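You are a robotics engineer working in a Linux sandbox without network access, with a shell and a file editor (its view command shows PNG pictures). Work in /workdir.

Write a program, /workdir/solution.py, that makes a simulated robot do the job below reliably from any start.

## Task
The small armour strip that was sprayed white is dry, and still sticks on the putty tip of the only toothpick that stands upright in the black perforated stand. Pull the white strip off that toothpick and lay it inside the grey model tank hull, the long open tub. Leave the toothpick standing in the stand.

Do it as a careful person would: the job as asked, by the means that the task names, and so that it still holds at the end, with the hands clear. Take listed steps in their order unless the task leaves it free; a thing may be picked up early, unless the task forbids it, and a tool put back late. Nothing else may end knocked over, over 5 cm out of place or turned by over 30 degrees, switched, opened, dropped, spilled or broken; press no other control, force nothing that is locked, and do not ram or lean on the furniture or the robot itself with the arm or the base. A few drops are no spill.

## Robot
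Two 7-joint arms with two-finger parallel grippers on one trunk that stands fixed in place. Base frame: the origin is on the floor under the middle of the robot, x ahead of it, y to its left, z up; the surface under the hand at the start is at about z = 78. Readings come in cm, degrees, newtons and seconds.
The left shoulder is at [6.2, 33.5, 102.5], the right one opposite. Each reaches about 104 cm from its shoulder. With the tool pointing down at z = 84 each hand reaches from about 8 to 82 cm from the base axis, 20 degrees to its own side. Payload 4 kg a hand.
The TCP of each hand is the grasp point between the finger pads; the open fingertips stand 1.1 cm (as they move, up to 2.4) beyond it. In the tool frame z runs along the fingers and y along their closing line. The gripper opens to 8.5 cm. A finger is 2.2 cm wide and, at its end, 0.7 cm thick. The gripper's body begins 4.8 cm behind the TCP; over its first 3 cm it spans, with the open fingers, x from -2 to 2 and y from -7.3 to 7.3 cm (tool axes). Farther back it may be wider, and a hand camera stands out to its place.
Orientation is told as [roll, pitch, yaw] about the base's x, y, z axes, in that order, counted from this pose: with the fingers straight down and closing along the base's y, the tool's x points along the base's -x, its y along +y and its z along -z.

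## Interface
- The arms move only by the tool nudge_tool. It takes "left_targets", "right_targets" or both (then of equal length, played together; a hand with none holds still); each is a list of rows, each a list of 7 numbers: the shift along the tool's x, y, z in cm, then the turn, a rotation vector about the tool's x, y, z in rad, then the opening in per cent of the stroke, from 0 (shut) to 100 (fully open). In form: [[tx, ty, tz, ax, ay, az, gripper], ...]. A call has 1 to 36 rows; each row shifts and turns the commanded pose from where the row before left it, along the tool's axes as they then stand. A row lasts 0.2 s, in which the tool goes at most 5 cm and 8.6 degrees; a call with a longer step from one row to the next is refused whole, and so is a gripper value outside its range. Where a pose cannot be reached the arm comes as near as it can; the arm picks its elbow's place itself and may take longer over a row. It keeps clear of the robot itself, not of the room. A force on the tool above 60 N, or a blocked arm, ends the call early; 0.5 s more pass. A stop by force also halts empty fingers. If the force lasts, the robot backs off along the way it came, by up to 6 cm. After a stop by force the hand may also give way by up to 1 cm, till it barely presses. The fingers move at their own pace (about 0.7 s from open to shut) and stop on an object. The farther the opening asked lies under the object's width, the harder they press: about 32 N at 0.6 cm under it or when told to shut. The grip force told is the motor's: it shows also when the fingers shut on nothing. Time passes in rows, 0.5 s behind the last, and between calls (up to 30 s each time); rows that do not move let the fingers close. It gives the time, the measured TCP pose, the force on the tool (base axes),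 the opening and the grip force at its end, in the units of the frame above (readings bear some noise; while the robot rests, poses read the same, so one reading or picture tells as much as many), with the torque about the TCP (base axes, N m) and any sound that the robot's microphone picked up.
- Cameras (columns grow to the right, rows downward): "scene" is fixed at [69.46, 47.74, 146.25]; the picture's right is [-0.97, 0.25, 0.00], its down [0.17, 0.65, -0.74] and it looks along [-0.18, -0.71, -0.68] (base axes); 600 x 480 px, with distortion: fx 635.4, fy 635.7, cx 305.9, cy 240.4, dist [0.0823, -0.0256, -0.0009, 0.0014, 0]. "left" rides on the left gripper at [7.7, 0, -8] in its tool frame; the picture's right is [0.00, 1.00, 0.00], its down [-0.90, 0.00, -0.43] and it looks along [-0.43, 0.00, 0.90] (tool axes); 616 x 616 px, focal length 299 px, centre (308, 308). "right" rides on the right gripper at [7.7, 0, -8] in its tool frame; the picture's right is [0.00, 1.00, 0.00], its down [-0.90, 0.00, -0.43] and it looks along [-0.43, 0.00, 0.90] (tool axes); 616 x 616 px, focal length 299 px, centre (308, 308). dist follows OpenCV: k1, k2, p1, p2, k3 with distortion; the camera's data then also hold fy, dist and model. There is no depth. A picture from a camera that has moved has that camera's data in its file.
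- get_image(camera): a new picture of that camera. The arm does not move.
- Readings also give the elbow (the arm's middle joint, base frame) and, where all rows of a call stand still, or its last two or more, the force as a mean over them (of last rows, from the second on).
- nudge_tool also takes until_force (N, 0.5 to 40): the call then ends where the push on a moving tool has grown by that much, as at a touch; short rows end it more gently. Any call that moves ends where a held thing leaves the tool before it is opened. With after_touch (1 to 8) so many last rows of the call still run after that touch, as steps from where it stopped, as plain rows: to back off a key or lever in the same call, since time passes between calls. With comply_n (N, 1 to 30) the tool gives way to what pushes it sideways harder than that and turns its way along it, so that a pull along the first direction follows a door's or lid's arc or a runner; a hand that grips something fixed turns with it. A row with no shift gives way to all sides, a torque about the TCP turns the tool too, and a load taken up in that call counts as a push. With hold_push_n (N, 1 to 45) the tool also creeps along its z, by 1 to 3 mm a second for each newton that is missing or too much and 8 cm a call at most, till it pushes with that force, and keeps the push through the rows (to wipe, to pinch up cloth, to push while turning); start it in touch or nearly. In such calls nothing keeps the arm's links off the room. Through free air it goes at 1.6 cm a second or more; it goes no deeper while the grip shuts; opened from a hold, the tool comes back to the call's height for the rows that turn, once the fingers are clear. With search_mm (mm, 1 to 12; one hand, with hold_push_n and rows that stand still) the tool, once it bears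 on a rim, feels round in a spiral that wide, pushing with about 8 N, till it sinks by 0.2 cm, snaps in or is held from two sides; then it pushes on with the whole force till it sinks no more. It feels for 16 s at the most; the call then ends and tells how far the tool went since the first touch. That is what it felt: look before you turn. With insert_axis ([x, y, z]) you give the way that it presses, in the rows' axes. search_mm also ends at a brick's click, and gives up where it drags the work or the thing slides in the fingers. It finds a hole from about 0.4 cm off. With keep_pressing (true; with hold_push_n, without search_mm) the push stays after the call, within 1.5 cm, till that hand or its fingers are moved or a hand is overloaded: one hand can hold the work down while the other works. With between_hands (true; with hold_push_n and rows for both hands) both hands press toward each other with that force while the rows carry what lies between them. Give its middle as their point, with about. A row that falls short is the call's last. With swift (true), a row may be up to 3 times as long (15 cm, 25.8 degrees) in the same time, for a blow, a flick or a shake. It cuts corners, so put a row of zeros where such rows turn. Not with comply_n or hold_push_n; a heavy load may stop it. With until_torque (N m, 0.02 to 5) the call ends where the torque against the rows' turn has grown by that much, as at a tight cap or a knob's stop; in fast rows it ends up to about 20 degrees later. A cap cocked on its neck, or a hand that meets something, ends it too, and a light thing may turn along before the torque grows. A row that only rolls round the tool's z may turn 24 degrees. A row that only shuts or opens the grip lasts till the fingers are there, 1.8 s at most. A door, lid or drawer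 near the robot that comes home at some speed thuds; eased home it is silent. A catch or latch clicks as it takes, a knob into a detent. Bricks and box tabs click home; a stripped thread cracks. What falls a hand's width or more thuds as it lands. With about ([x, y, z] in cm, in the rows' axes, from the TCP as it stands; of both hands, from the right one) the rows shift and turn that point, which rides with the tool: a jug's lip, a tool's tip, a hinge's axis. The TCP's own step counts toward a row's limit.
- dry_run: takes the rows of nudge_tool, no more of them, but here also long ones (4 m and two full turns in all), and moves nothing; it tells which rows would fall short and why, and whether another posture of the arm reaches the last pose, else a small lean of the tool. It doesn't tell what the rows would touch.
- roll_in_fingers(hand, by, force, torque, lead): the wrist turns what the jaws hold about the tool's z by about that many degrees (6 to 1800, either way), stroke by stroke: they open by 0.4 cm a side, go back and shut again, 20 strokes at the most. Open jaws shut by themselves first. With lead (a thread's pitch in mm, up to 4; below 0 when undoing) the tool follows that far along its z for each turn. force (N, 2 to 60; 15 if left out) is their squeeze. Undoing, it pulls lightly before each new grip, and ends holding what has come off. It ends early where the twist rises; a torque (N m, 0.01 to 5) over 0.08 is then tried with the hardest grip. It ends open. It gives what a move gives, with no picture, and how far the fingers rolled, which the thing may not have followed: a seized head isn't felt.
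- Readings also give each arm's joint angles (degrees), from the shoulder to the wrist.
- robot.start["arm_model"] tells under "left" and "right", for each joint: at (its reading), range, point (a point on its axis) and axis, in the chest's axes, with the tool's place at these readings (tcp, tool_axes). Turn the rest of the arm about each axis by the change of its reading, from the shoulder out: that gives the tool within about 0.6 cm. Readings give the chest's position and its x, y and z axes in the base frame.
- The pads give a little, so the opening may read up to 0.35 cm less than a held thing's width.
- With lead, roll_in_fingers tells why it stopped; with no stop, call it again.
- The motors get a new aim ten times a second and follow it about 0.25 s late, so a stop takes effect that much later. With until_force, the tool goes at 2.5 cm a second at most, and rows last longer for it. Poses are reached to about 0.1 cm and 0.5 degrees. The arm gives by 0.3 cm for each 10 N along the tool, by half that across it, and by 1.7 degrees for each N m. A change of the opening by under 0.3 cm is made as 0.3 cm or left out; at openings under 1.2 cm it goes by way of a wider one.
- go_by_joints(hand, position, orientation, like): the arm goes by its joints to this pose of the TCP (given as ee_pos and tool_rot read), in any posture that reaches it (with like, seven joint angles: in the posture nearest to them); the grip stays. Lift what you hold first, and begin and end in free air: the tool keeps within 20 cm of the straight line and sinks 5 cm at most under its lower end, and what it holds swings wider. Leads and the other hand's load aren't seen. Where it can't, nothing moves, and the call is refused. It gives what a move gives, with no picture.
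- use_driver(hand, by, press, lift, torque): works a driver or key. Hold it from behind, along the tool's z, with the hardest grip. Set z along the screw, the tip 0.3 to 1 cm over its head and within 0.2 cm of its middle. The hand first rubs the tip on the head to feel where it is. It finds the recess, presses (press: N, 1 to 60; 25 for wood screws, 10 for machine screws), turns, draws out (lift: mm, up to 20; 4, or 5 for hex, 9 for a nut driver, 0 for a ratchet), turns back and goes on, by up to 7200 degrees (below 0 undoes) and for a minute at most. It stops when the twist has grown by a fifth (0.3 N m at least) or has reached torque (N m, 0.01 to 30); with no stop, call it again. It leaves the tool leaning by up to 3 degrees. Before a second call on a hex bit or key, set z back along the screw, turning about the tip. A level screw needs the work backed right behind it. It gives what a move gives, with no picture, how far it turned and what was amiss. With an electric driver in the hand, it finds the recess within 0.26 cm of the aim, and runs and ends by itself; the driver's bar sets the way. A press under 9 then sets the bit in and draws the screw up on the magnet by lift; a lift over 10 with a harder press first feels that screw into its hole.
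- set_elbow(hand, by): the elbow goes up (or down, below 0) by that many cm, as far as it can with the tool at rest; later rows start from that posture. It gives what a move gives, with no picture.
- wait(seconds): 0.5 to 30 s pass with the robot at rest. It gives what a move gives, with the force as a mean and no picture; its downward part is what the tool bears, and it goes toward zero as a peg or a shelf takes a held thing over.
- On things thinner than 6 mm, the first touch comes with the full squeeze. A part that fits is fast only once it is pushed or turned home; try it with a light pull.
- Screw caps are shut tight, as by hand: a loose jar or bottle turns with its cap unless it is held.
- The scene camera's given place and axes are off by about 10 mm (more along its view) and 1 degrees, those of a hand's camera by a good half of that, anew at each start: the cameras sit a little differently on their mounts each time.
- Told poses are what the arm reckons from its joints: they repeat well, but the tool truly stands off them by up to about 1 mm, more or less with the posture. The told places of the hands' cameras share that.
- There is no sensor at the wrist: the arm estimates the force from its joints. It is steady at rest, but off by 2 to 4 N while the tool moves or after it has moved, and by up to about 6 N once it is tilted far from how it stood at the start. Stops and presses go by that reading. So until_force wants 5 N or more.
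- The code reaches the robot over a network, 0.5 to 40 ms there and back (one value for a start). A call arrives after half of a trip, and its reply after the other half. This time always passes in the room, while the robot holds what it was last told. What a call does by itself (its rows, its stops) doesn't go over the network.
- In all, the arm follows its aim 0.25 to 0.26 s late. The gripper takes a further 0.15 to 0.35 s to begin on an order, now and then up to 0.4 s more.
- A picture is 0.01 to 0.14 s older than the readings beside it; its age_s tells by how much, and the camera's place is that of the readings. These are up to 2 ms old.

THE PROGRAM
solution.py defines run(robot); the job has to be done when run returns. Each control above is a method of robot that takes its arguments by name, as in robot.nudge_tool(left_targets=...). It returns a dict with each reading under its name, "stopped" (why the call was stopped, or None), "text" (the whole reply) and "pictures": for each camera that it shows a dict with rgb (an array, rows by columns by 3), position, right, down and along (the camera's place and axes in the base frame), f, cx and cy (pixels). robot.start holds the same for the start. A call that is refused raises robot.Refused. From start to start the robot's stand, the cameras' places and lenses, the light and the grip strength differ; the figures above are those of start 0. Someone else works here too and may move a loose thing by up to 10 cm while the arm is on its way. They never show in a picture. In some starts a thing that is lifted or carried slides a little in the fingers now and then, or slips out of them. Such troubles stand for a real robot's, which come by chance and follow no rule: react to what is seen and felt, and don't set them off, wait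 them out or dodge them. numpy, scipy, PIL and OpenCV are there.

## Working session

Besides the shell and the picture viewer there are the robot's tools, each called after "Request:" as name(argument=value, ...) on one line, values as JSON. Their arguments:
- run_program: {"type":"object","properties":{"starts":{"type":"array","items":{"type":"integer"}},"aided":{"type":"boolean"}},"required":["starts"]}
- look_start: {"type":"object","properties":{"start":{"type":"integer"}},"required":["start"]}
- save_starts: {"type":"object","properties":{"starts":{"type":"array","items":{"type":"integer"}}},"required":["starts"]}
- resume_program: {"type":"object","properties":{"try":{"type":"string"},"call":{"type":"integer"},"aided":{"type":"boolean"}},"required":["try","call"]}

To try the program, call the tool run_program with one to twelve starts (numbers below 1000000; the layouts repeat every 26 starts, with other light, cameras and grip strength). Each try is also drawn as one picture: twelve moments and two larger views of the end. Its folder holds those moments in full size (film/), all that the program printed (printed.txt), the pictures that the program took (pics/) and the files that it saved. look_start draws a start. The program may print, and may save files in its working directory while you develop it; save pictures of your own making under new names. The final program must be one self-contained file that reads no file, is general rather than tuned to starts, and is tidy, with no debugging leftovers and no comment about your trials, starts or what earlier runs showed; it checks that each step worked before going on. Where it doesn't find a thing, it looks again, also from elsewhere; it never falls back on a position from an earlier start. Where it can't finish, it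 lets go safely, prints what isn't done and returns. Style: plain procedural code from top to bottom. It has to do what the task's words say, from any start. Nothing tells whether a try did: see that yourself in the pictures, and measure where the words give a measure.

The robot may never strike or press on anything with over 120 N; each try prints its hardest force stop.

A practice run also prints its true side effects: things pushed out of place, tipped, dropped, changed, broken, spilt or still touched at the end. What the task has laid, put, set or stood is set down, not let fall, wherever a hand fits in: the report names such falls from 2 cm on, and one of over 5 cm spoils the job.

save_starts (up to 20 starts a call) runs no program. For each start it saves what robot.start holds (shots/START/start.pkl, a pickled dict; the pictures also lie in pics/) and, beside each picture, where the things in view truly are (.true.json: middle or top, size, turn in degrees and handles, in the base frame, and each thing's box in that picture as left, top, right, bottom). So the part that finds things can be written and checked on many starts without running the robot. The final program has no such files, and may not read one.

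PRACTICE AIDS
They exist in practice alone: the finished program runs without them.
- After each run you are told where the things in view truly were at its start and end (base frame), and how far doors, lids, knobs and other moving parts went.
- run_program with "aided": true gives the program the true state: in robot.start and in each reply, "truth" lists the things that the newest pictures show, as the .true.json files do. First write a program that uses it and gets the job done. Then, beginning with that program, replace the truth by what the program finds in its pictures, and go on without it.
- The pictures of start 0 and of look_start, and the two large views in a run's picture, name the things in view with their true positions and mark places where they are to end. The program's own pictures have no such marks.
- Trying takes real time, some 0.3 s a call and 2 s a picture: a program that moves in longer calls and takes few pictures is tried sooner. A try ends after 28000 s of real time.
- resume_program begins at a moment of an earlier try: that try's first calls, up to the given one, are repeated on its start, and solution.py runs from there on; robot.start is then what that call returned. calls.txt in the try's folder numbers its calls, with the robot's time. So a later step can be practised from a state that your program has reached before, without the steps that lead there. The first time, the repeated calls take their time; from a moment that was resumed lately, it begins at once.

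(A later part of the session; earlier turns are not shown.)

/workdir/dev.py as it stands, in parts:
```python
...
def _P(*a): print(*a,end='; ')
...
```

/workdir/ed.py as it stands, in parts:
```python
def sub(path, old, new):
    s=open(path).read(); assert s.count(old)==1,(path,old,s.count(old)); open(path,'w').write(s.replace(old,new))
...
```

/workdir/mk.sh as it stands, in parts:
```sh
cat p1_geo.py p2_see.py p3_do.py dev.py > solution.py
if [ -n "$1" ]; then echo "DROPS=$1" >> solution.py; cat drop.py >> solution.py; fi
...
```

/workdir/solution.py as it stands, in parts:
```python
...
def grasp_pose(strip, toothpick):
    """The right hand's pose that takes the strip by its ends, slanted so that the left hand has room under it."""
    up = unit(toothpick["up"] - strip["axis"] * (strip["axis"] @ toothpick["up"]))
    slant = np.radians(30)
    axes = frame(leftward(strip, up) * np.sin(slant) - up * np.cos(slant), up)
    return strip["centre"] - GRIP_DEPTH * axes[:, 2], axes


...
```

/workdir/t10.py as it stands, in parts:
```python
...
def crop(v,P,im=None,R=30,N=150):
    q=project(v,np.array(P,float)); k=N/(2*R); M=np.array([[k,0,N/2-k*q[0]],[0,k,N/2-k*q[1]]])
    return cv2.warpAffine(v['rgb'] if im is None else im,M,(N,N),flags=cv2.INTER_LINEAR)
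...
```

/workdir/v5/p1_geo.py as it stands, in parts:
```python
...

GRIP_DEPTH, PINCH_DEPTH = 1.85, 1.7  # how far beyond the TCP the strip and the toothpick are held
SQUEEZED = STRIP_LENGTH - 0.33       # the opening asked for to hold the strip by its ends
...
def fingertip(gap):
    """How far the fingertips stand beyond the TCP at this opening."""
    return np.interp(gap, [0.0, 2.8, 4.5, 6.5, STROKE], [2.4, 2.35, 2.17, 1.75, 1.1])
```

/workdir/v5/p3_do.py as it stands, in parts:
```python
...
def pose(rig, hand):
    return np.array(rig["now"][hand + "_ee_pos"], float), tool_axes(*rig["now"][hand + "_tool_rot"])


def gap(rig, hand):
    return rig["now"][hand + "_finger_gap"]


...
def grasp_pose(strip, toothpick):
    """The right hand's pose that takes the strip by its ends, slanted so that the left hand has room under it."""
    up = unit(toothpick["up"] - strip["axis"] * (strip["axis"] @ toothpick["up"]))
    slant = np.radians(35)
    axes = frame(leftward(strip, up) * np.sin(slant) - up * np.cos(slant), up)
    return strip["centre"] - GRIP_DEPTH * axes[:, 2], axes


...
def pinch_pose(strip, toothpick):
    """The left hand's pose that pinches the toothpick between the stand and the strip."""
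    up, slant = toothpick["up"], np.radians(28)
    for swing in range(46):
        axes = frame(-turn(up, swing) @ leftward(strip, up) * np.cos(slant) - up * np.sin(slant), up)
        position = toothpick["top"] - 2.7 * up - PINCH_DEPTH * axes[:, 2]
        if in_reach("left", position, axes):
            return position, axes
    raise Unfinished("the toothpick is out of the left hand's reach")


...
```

View /workdir/runs/063_start36/film.png

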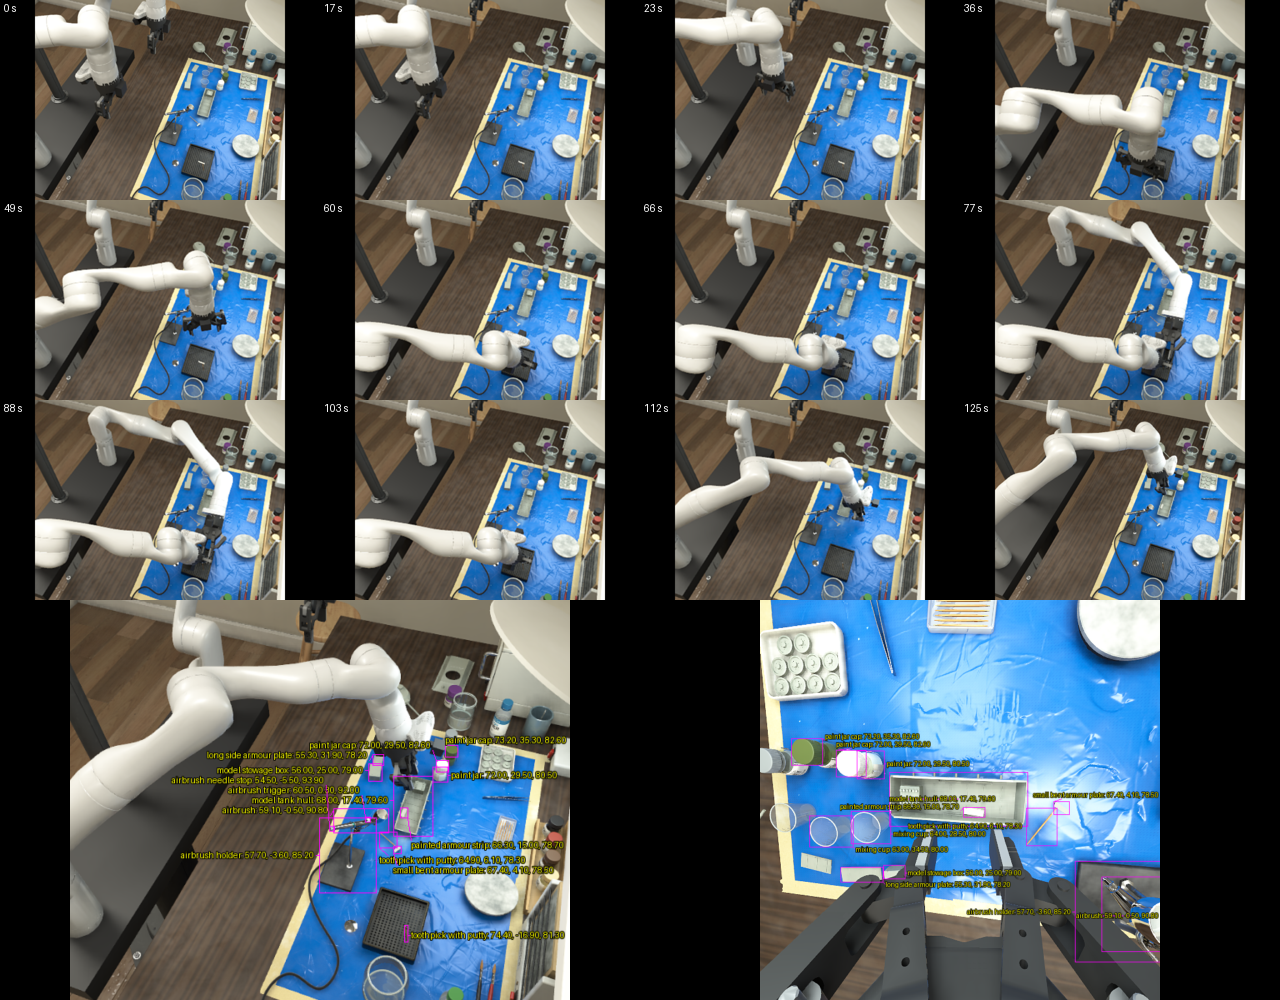

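```bash
cd /workdir && ls runs/063_start36/pics | grep png | tr '\n' ' '; ls runs/063_start36/film
```

```text
000_left.png 000_right.png 000_scene.png 002_left.png 004_left.png 006_left.png 009_left.png 011_left.png 015_right.png 017_right.png 020_right.png 022_right.png 024_right.png 026_right.png 029_right.png 031_right.png 033_right.png 035_right.png 038_right.png 040_right.png 042_right.png 044_right.png 047_right.png 052_right.png 054_right.png 058_right.png 062_right.png 070_left.png 080_left.png 087_left.png 090_right.png 094_right.png 095_right.png 100_right.png 103_right.png 105_right.png 00_0s.png
01_17s.png
02_23s.png
03_36s.png
04_49s.png
05_60s.png
06_66s.png
07_77s.png
08_88s.png
09_103s.png
10_112s.png
11_125s.png
```

```bash
cd /workdir && python3 -c "
from PIL import Image
r='runs/063_start36/pics/'
ims=[Image.open(r+n).crop((158,220,458,520)).resize((450,450)) for n in('062_right.png','070_left.png','095_right.png')]
o=Image.new('RGB',(1350,450))
for i,m in enumerate(ims): o.paste(m,(450*i,0))
o.save('m1.png')"
```

```text
(no output)
```

View /workdir/m1.png

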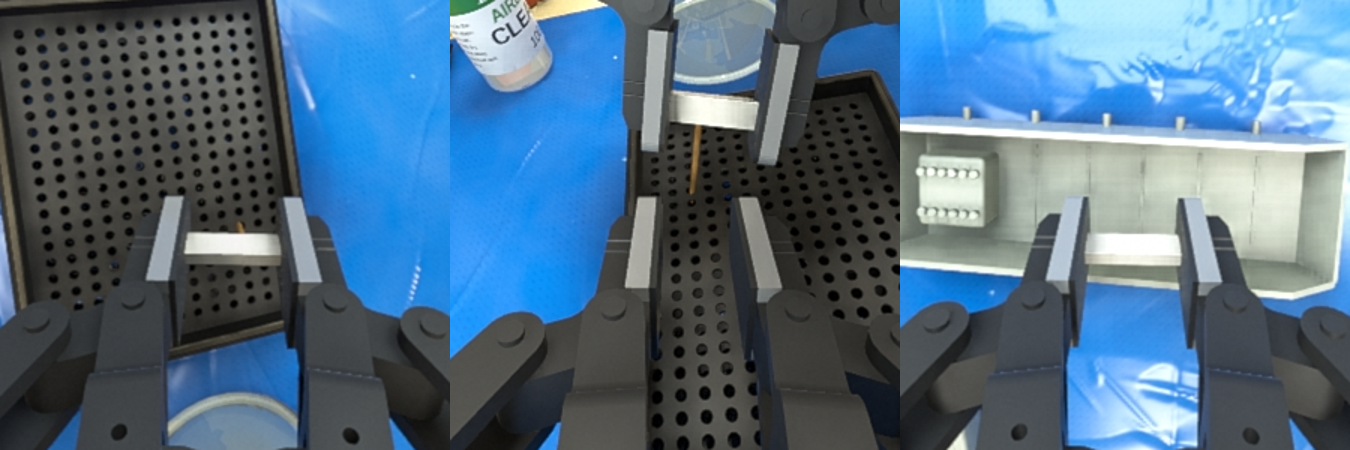

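```bash
cd /workdir && cat ed.py && python3 - <<'EOF'
from ed import *
sub('p1_geo.py','GRIP_DEPTH, PINCH_DEPTH = 1.85, 1.7  # how far beyond the TCP the strip and the toothpick are held','''GRIP_DEPTH = 1.2                     # how far beyond the TCP the strip is held: well inside the pads
PINCH_DEPTH, PINCH_BELOW = 1.9, 3.1  # the same for the toothpick, and how far under the strip it is pinched''')
sub('p3_do.py','slant = np.radians(35)','slant = np.radians(30)')
sub('p3_do.py','toothpick["top"] - 2.7 * up','toothpick["top"] - PINCH_BELOW * up')
EOF
cat >> dev.py <<'EOF'

def _pads(rig,hand):
    p,a=pose(rig,hand); g=gap(rig,hand); tip=fingertip(g)
    G=np.array(list(itertools.product(np.linspace(-1.1,1.1,23),[s*(g/2+y) for s in(-1,1) for y in np.linspace(0,.7,8)],np.linspace(tip-3.75,tip,38))))
    return p+G@a.T
_set2=set_opening
def set_opening(rig,hand,w):
    if hand=='left' and w==0:
        L,R=_pads(rig,'left'),_pads(rig,'right'); _P('low',L[:,2].min().round(2),'gap',cKDTree(R).query(L)[0].min().round(2),'F',np.round(rig['now']['left_contact_force'],1))
    _set2(rig,hand,w)
EOF
bash mk.sh
```

```text
def sub(path, old, new):
    s=open(path).read(); assert s.count(old)==1,(path,old,s.count(old)); open(path,'w').write(s.replace(old,new))
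def cut(path, a, b, new):
    s=open(path).read(); i=s.index(a); j=s.index(b,i) if b else len(s); open(path,'w').write(s[:i]+new+s[j:])
```

Request:
run_program(starts=[29,37,6,11,17,2])

```text
start 29: the program ran to its end; ended at 123 s after 84 calls; force stops 0; side effects: none; picture: runs/064_start29/film.png
truly, at the start (base frame, cm): toothpick with putty middle [74.5, -21.9, 81.3], turned -10.0 degrees; airbrush needle stop middle [54.5, -10.5, 93.9], turned to 0.0 degrees (shut 0.0, open 270.0); airbrush trigger middle [60.5, -4.7, 92.0], turned to -0.0 degrees (shut 0.0, open 22.0); airbrush middle [59.1, -5.5, 90.8], turned -134.0 degrees; model stowage box middle [56.0, 20.0, 79.0], turned -80.0 degrees; braided air hose middle [57.3, -33.0, 79.9]; long side armour plate middle [55.3, 26.9, 78.2], turned -84.0 degrees; mixing cup middle [64.0, 23.5, 80.0], turned -90.0 degrees; mixing cup middle [63.0, 29.5, 80.0], turned -90.0 degrees; model tank hull middle [68.0, 12.4, 79.6], turned -90.0 degrees; airbrush cup lid middle [63.0, -22.5, 78.5], turned -90.0 degrees; toothpick with putty middle [64.9, 1.1, 78.3], turned 59.0 degrees; short side armour plate middle [56.3, 34.7, 78.2], turned -98.0 degrees; airbrush holder middle [57.7, -8.6, 85.2], turned -90.0 degrees; paint jar cap middle [72.0, 24.5, 82.6], turned -98.0 degrees; small bent armour plate middle [67.4, -0.9, 78.5], turned 59.0 degrees
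truly, at the end (base frame, cm): toothpick with putty middle [74.5, -21.9, 81.3], turned -19.0 degrees; painted armour strip middle [66.7, 10.2, 78.5], turned -83.0 degrees; model tank hull middle [68.0, 12.4, 79.6], turned -90.0 degrees; airbrush trigger middle [60.5, -4.7, 92.0], turned to -0.0 degrees (shut 0.0, open 22.0); airbrush middle [59.1, -5.5, 90.8], turned -134.0 degrees; toothpick with putty middle [64.9, 1.1, 78.3], turned 59.0 degrees; small bent armour plate middle [67.4, -0.9, 78.5], turned 59.0 degrees; paint jar cap middle [72.0, 24.5, 82.6], turned -98.0 degrees; mixing cup middle [64.0, 23.5, 80.0], turned -90.0 degrees; model stowage box middle [56.0, 20.0, 79.0], turned -80.0 degrees; paint jar middle [72.0, 24.5, 80.5], turned -98.0 degrees; paint jar cap middle [73.2, 30.3, 82.6], turned -86.0 degrees; mixing cup middle [63.0, 29.5, 80.0], turned -90.0 degrees; airbrush needle stop middle [54.5, -10.5, 93.9], turned to 0.0 degrees (shut 0.0, open 270.0); paint jar middle [73.2, 30.3, 80.5], turned -86.0 degrees; long side armour plate middle [55.3, 26.9, 78.2], turned -84.0 degrees
truly, parts that move: airbrush needle stop turns from 0 (shut) to 270 (open) degrees: 0 at the start, 0 to 0 on the way, 0 at the end; airbrush trigger turns from 0 (shut) to 22 (open) degrees: -0 at the start, -0 to -0 on the way, -0 at the end; pressure knob turns from 0 (shut) to 300 (open) degrees: 150 at the start, 150 to 150 on the way, 150 at the end; shaker cup slides from 0 (shut) to 4 (open) mm: -0 at the start, -0 to -0 on the way, -0 at the end; turntable platter turns from 0 (shut) to 360 (open) degrees: 0 at the start, 0 to 0 on the way, 0 at the end; extractor switch turns from -12 (shut) to 12 (open) degrees: -12 at the start, -12 to -12 on the way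, -12 at the end
r 2.76 18.0; low 79.75 gap 0.36 F [-1.1 -0.6 -0.9]; l 0.2 25.9; route [76  4 85] [68 11 85]; YYThe strip lies in the hull.

start 37: the program ran to its end; ended at 126 s after 84 calls; force stops 0; side effects: none; picture: runs/064_start37/film.png
truly, at the start (base frame, cm): toothpick with putty middle [69.5, -16.9, 81.3], turned -10.0 degrees; airbrush trigger middle [55.5, 0.4, 92.0], turned to -0.0 degrees (shut 0.0, open 22.0); airbrush needle stop middle [49.5, -5.5, 93.9], turned to 0.0 degrees (shut 0.0, open 270.0); airbrush middle [54.1, -0.5, 90.8], turned -134.0 degrees; braided air hose middle [52.3, -28.0, 79.9]; airbrush cup lid middle [58.0, -17.5, 78.5], turned -90.0 degrees; painted armour strip middle [68.4, -16.6, 84.3], turned -10.0 degrees; spray-out pot middle [68.0, -28.0, 82.3], turned -90.0 degrees; model stowage box middle [51.0, 25.0, 79.0], turned -80.0 degrees; airbrush holder middle [52.7, -3.6, 85.2], turned -90.0 degrees; toothpick with putty middle [59.9, 6.1, 78.3], turned 59.0 degrees; perforated parts stand middle [67.0, -14.4, 79.2], turned -90.0 degrees; model tank hull middle [63.0, 17.4, 79.6], turned -90.0 degrees; pressure knob middle [59.5, -58.0, 91.6], turned to 150.0 degrees (shut 0.0, open 300.0); small bent armour plate middle [62.4, 4.1, 78.5], turned 59.0 degrees; mixing cup middle [59.0, 28.5, 80.0], turned -90.0 degrees
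truly, at the end (base frame, cm): toothpick with putty middle [69.5, -16.9, 81.3], turned -13.0 degrees; painted armour strip middle [62.3, 15.1, 78.5], turned -104.0 degrees; model tank hull middle [63.0, 17.4, 79.6], turned -90.0 degrees; airbrush trigger middle [55.5, 0.4, 92.0], turned to -0.0 degrees (shut 0.0, open 22.0); airbrush middle [54.1, -0.5, 90.8], turned -134.0 degrees; toothpick with putty middle [59.9, 6.1, 78.3], turned 59.0 degrees; small bent armour plate middle [62.4, 4.1, 78.5], turned 59.0 degrees; paint jar cap middle [67.0, 29.5, 82.6], turned -98.0 degrees; mixing cup middle [59.0, 28.5, 80.0], turned -90.0 degrees; paint jar middle [67.0, 29.5, 80.5], turned -98.0 degrees; model stowage box middle [51.0, 25.0, 79.0], turned -80.0 degrees; paint jar cap middle [68.2, 35.3, 82.6], turned -86.0 degrees; mixing cup middle [58.0, 34.5, 80.0], turned -90.0 degrees; airbrush needle stop middle [49.5, -5.5, 93.9], turned to 0.0 degrees (shut 0.0, open 270.0); paint jar middle [68.2, 35.3, 80.5], turned -86.0 degrees; long side armour plate middle [50.3, 31.9, 78.2], turned -84.0 degrees
truly, parts that move: airbrush trigger turns from 0 (shut) to 22 (open) degrees: -0 at the start, -0 to -0 on the way, -0 at the end; airbrush needle stop turns from 0 (shut) to 270 (open) degrees: 0 at the start, 0 to 0 on the way, 0 at the end; pressure knob turns from 0 (shut) to 300 (open) degrees: 150 at the start, 150 to 150 on the way, 150 at the end; compressor switch turns from -12 (shut) to 12 (open) degrees: 12 at the start, 12 to 12 on the way, 12 at the end; shaker cup slides from 0 (shut) to 4 (open) mm: -0 at the start, -0 to -0 on the way, -0 at the end; turntable platter turns from 0 (shut) to 360 (open) degrees: 0 at the start, 0 to 0 on the way,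 0 at the end; extractor switch turns from -12 (shut) to 12 (open) degrees: -12 at the start, -12 to -12 on the way, -12 at the end
r 2.76 17.0; low 79.81 gap 0.28 F [-0.9 -1.6 -1.1]; l 0.21 23.7; route [71  5 85] [63 16 85]; YYThe strip lies in the hull.

start 6: the program ran to its end; ended at 126 s after 84 calls; force stops 0; side effects: none; picture: runs/064_start6/film.png
truly, at the start (base frame, cm): toothpick with putty middle [74.5, -21.9, 81.3], turned -10.0 degrees; model stowage box middle [56.0, 20.0, 79.0], turned -80.0 degrees; airbrush trigger middle [60.5, -4.7, 92.0], turned to -0.0 degrees (shut 0.0, open 22.0); long side armour plate middle [55.3, 26.9, 78.2], turned -84.0 degrees; airbrush middle [59.1, -5.5, 90.8], turned -134.0 degrees; mixing cup middle [64.0, 23.5, 80.0], turned -90.0 degrees; airbrush needle stop middle [54.5, -10.5, 93.9], turned to 0.0 degrees (shut 0.0, open 270.0); mixing cup middle [63.0, 29.5, 80.0], turned -90.0 degrees; paint jar cap middle [72.0, 24.5, 82.6], turned -98.0 degrees; model tank hull middle [68.0, 12.4, 79.6], turned -90.0 degrees; short side armour plate middle [56.3, 34.7, 78.2], turned -98.0 degrees; paint jar middle [72.0, 24.5, 80.5], turned -98.0 degrees; mixing cup middle [64.5, 35.5, 80.0], turned -90.0 degrees; braided air hose middle [57.3, -33.0, 79.9]; paint jar cap middle [73.2, 30.3, 82.6], turned -86.0 degrees; toothpick with putty middle [64.9, 1.1, 78.3], turned 59.0 degrees
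truly, at the end (base frame, cm): toothpick with putty middle [74.4, -21.9, 81.3], turned -11.0 degrees; painted armour strip middle [67.0, 10.1, 78.5], turned -105.0 degrees; model tank hull middle [68.0, 12.4, 79.6], turned -90.0 degrees; airbrush trigger middle [60.5, -4.7, 92.0], turned to -0.0 degrees (shut 0.0, open 22.0); airbrush middle [59.1, -5.5, 90.8], turned -134.0 degrees; toothpick with putty middle [64.9, 1.1, 78.3], turned 59.0 degrees; small bent armour plate middle [67.4, -0.9, 78.5], turned 59.0 degrees; paint jar cap middle [72.0, 24.5, 82.6], turned -98.0 degrees; mixing cup middle [64.0, 23.5, 80.0], turned -90.0 degrees; model stowage box middle [56.0, 20.0, 79.0], turned -80.0 degrees; paint jar middle [72.0, 24.5, 80.5], turned -98.0 degrees; paint jar cap middle [73.2, 30.3, 82.6], turned -86.0 degrees; mixing cup middle [63.0, 29.5, 80.0], turned -90.0 degrees; airbrush needle stop middle [54.5, -10.5, 93.9], turned to 0.0 degrees (shut 0.0, open 270.0); long side armour plate middle [55.3, 26.9, 78.2], turned -84.0 degrees; paint jar middle [73.2, 30.3, 80.5], turned -86.0 degrees
truly, parts that move: airbrush trigger turns from 0 (shut) to 22 (open) degrees: -0 at the start, -0 to -0 on the way, -0 at the end; airbrush needle stop turns from 0 (shut) to 270 (open) degrees: 0 at the start, 0 to 0 on the way, 0 at the end; pressure knob turns from 0 (shut) to 300 (open) degrees: 150 at the start, 150 to 150 on the way, 150 at the end; shaker cup slides from 0 (shut) to 4 (open) mm: -0 at the start, -0 to -0 on the way, -0 at the end; compressor switch turns from -12 (shut) to 12 (open) degrees: 12 at the start, 12 to 12 on the way, 12 at the end; turntable platter turns from 0 (shut) to 360 (open) degrees: 0 at the start, 0 to 0 on the way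, 0 at the end; extractor switch turns from -12 (shut) to 12 (open) degrees: -12 at the start, -12 to -12 on the way, -12 at the end
r 2.76 19.2; low 79.78 gap 0.34 F [-3.4  0.6  1.1]; l 0.2 18.8; route [76  1 85] [68 11 85]; YYThe strip lies in the hull.

start 11: the program ran to its end; ended at 126 s after 84 calls; force stops 0; side effects: none; picture: runs/064_start11/film.png
truly, at the start (base frame, cm): toothpick with putty middle [69.5, -16.9, 81.3], turned -10.0 degrees; airbrush trigger middle [55.5, 0.4, 92.0], turned to -0.0 degrees (shut 0.0, open 22.0); airbrush middle [54.1, -0.5, 90.8], turned -134.0 degrees; airbrush needle stop middle [49.5, -5.5, 93.9], turned to 0.0 degrees (shut 0.0, open 270.0); model stowage box middle [51.0, 25.0, 79.0], turned -80.0 degrees; model tank hull middle [63.0, 17.4, 79.6], turned -90.0 degrees; mixing cup middle [59.0, 28.5, 80.0], turned -90.0 degrees; toothpick with putty middle [59.9, 6.1, 78.3], turned 59.0 degrees; paint jar cap middle [67.0, 29.5, 82.6], turned -98.0 degrees; small bent armour plate middle [62.4, 4.1, 78.5], turned 59.0 degrees; long side armour plate middle [50.3, 31.9, 78.2], turned -84.0 degrees; mixing cup middle [58.0, 34.5, 80.0], turned -90.0 degrees; paint jar middle [67.0, 29.5, 80.5], turned -98.0 degrees; airbrush holder middle [52.7, -3.6, 85.2], turned -90.0 degrees; paint jar cap middle [68.2, 35.3, 82.6], turned -86.0 degrees; paint jar middle [68.2, 35.3, 80.5], turned -86.0 degrees
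truly, at the end (base frame, cm): toothpick with putty middle [69.5, -16.9, 81.3], turned -12.0 degrees; painted armour strip middle [62.6, 14.9, 78.5], turned -89.0 degrees; model tank hull middle [63.1, 17.4, 79.6], turned -90.0 degrees; airbrush trigger middle [55.5, 0.4, 92.0], turned to -0.0 degrees (shut 0.0, open 22.0); airbrush middle [54.1, -0.5, 90.8], turned -134.0 degrees; toothpick with putty middle [59.9, 6.1, 78.3], turned 59.0 degrees; small bent armour plate middle [62.4, 4.1, 78.5], turned 59.0 degrees; paint jar cap middle [67.0, 29.5, 82.6], turned -98.0 degrees; mixing cup middle [59.0, 28.5, 80.0], turned -90.0 degrees; paint jar middle [67.0, 29.5, 80.5], turned -98.0 degrees; model stowage box middle [51.0, 25.0, 79.0], turned -80.0 degrees; paint jar cap middle [68.2, 35.3, 82.6], turned -86.0 degrees; mixing cup middle [58.0, 34.5, 80.0], turned -90.0 degrees; airbrush needle stop middle [49.5, -5.5, 93.9], turned to 0.0 degrees (shut 0.0, open 270.0); paint jar middle [68.2, 35.3, 80.5], turned -86.0 degrees; long side armour plate middle [50.3, 31.9, 78.2], turned -84.0 degrees
truly, parts that move: airbrush trigger turns from 0 (shut) to 22 (open) degrees: -0 at the start, -0 to -0 on the way, -0 at the end; airbrush needle stop turns from 0 (shut) to 270 (open) degrees: 0 at the start, 0 to 0 on the way, 0 at the end; pressure knob turns from 0 (shut) to 300 (open) degrees: 150 at the start, 150 to 150 on the way, 150 at the end; compressor switch turns from -12 (shut) to 12 (open) degrees: 12 at the start, 12 to 12 on the way, 12 at the end; shaker cup slides from 0 (shut) to 4 (open) mm: -0 at the start, -0 to -0 on the way, -0 at the end; turntable platter turns from 0 (shut) to 360 (open) degrees: 0 at the start, 0 to 0 on the way, 0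 at the end; extractor switch turns from -12 (shut) to 12 (open) degrees: -12 at the start, -12 to -12 on the way, -12 at the end
r 2.76 17.7; low 79.69 gap 0.47 F [ 0.5 -1.8  0.2]; l 0.2 32.4; route [71  5 85] [63 16 85]; YYThe strip lies in the hull.

start 17: the program ran to its end; ended at 125 s after 84 calls; force stops 0; side effects: none; picture: runs/064_start17/film.png
truly, at the start (base frame, cm): toothpick with putty middle [69.5, -16.9, 81.3], turned -10.0 degrees; airbrush trigger middle [55.5, 0.4, 92.0], turned to -0.0 degrees (shut 0.0, open 22.0); airbrush middle [54.1, -0.5, 90.8], turned -134.0 degrees; airbrush needle stop middle [49.5, -5.5, 93.9], turned to 0.0 degrees (shut 0.0, open 270.0); model stowage box middle [51.0, 25.0, 79.0], turned -80.0 degrees; model tank hull middle [63.0, 17.4, 79.6], turned -90.0 degrees; mixing cup middle [59.0, 28.5, 80.0], turned -90.0 degrees; toothpick with putty middle [59.9, 6.1, 78.3], turned 59.0 degrees; paint jar cap middle [67.0, 29.5, 82.6], turned -98.0 degrees; small bent armour plate middle [62.4, 4.1, 78.5], turned 59.0 degrees; long side armour plate middle [50.3, 31.9, 78.2], turned -84.0 degrees; mixing cup middle [58.0, 34.5, 80.0], turned -90.0 degrees; braided air hose middle [52.3, -28.0, 79.9]; paint jar middle [67.0, 29.5, 80.5], turned -98.0 degrees; airbrush holder middle [52.7, -3.6, 85.2], turned -90.0 degrees; paint jar cap middle [68.2, 35.3, 82.6], turned -86.0 degrees
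truly, at the end (base frame, cm): toothpick with putty middle [69.5, -16.9, 81.3], turned -13.0 degrees; painted armour strip middle [62.2, 15.5, 78.5], turned -78.0 degrees; model tank hull middle [63.1, 17.4, 79.6], turned -90.0 degrees; airbrush trigger middle [55.5, 0.4, 92.0], turned to -0.0 degrees (shut 0.0, open 22.0); airbrush middle [54.1, -0.5, 90.8], turned -134.0 degrees; toothpick with putty middle [59.9, 6.1, 78.3], turned 59.0 degrees; small bent armour plate middle [62.4, 4.1, 78.5], turned 59.0 degrees; paint jar cap middle [67.0, 29.5, 82.6], turned -98.0 degrees; mixing cup middle [59.0, 28.5, 80.0], turned -90.0 degrees; paint jar middle [67.0, 29.5, 80.5], turned -98.0 degrees; model stowage box middle [51.0, 25.0, 79.0], turned -80.0 degrees; paint jar cap middle [68.2, 35.3, 82.6], turned -86.0 degrees; mixing cup middle [58.0, 34.5, 80.0], turned -90.0 degrees; airbrush needle stop middle [49.5, -5.5, 93.9], turned to 0.0 degrees (shut 0.0, open 270.0); paint jar middle [68.2, 35.3, 80.5], turned -86.0 degrees; long side armour plate middle [50.3, 31.9, 78.2], turned -84.0 degrees
truly, parts that move: airbrush trigger turns from 0 (shut) to 22 (open) degrees: -0 at the start, -0 to -0 on the way, -0 at the end; airbrush needle stop turns from 0 (shut) to 270 (open) degrees: 0 at the start, 0 to 0 on the way, 0 at the end; pressure knob turns from 0 (shut) to 300 (open) degrees: 150 at the start, 150 to 150 on the way, 150 at the end; compressor switch turns from -12 (shut) to 12 (open) degrees: 12 at the start, 12 to 12 on the way, 12 at the end; shaker cup slides from 0 (shut) to 4 (open) mm: -0 at the start, -0 to -0 on the way, -0 at the end; turntable platter turns from 0 (shut) to 360 (open) degrees: 0 at the start, 0 to 0 on the way, 0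 at the end
r 2.75 16.9; low 79.81 gap 0.37 F [0.5 1.8 1.6]; l 0.2 24.1; route [71  6 85] [63 16 85]; YYThe strip lies in the hull.

start 2: the program ran to its end; ended at 125 s after 84 calls; force stops 0; side effects: none; picture: runs/064_start2/film.png
truly, at the start (base frame, cm): toothpick with putty middle [69.5, -16.9, 81.3], turned -10.0 degrees; airbrush trigger middle [55.5, 0.4, 92.0], turned to -0.0 degrees (shut 0.0, open 22.0); airbrush middle [54.1, -0.5, 90.8], turned -134.0 degrees; airbrush needle stop middle [49.5, -5.5, 93.9], turned to 0.0 degrees (shut 0.0, open 270.0); braided air hose middle [52.3, -28.0, 79.9]; model stowage box middle [51.0, 25.0, 79.0], turned -80.0 degrees; airbrush cup lid middle [58.0, -17.5, 78.5], turned -90.0 degrees; toothpick with putty middle [59.9, 6.1, 78.3], turned 59.0 degrees; airbrush holder middle [52.7, -3.6, 85.2], turned -90.0 degrees; spray-out pot middle [68.0, -28.0, 82.3], turned -90.0 degrees; model tank hull middle [63.0, 17.4, 79.6], turned -90.0 degrees; small bent armour plate middle [62.4, 4.1, 78.5], turned 59.0 degrees; painted armour strip middle [68.4, -16.6, 84.3], turned -10.0 degrees; mixing cup middle [59.0, 28.5, 80.0], turned -90.0 degrees; long side armour plate middle [50.3, 31.9, 78.2], turned -84.0 degrees; pressure knob middle [59.5, -58.0, 91.6], turned to 150.0 degrees (shut 0.0, open 300.0)
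truly, at the end (base frame, cm): toothpick with putty middle [69.5, -16.9, 81.3], turned -10.0 degrees; model tank hull middle [63.0, 17.4, 79.6], turned -90.0 degrees; painted armour strip middle [61.3, 15.8, 78.6], turned -90.0 degrees; airbrush trigger middle [55.5, 0.4, 92.0], turned to -0.0 degrees (shut 0.0, open 22.0); airbrush middle [54.1, -0.5, 90.8], turned -134.0 degrees; toothpick with putty middle [59.9, 6.1, 78.3], turned 59.0 degrees; paint jar cap middle [67.0, 29.5, 82.6], turned -98.0 degrees; small bent armour plate middle [62.4, 4.1, 78.5], turned 59.0 degrees; mixing cup middle [59.0, 28.5, 80.0], turned -90.0 degrees; paint jar middle [67.0, 29.5, 80.5], turned -98.0 degrees; model stowage box middle [51.0, 25.0, 79.0], turned -80.0 degrees; paint jar cap middle [68.2, 35.3, 82.6], turned -86.0 degrees; mixing cup middle [58.0, 34.5, 80.0], turned -90.0 degrees; airbrush needle stop middle [49.5, -5.5, 93.9], turned to 0.0 degrees (shut 0.0, open 270.0); paint jar middle [68.2, 35.3, 80.5], turned -86.0 degrees; long side armour plate middle [50.3, 31.9, 78.2], turned -84.0 degrees
truly, parts that move: airbrush trigger turns from 0 (shut) to 22 (open) degrees: -0 at the start, -0 to -0 on the way, -0 at the end; airbrush needle stop turns from 0 (shut) to 270 (open) degrees: 0 at the start, 0 to 0 on the way, 0 at the end; pressure knob turns from 0 (shut) to 300 (open) degrees: 150 at the start, 150 to 150 on the way, 150 at the end; compressor switch turns from -12 (shut) to 12 (open) degrees: 12 at the start, 12 to 12 on the way, 12 at the end; shaker cup slides from 0 (shut) to 4 (open) mm: -0 at the start, -0 to -0 on the way, -0 at the end; turntable platter turns from 0 (shut) to 360 (open) degrees: 0 at the start, 0 to 0 on the way, 0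 at the end
r 2.76 17.2; low 79.82 gap 0.4 F [-1.7 -2.9  1.5]; l 0.21 24.7; route [71  5 85] [63 16 85]; YYThe strip lies in the hull.
```

```bash
cd /workdir && sed -i 's/PINCH_DEPTH, PINCH_BELOW = 1.9, 3.1 /PINCH_DEPTH, PINCH_BELOW = 1.9, 3.2 /' p1_geo.py && grep -n PINCH_BELOW p1_geo.py && mkdir -p v6 && cp p1_geo.py p2_see.py p3_do.py v6/ && bash mk.sh
```

```text
47:PINCH_DEPTH, PINCH_BELOW = 1.9, 3.2  # the same for the toothpick, and how far under the strip it is pinched
```

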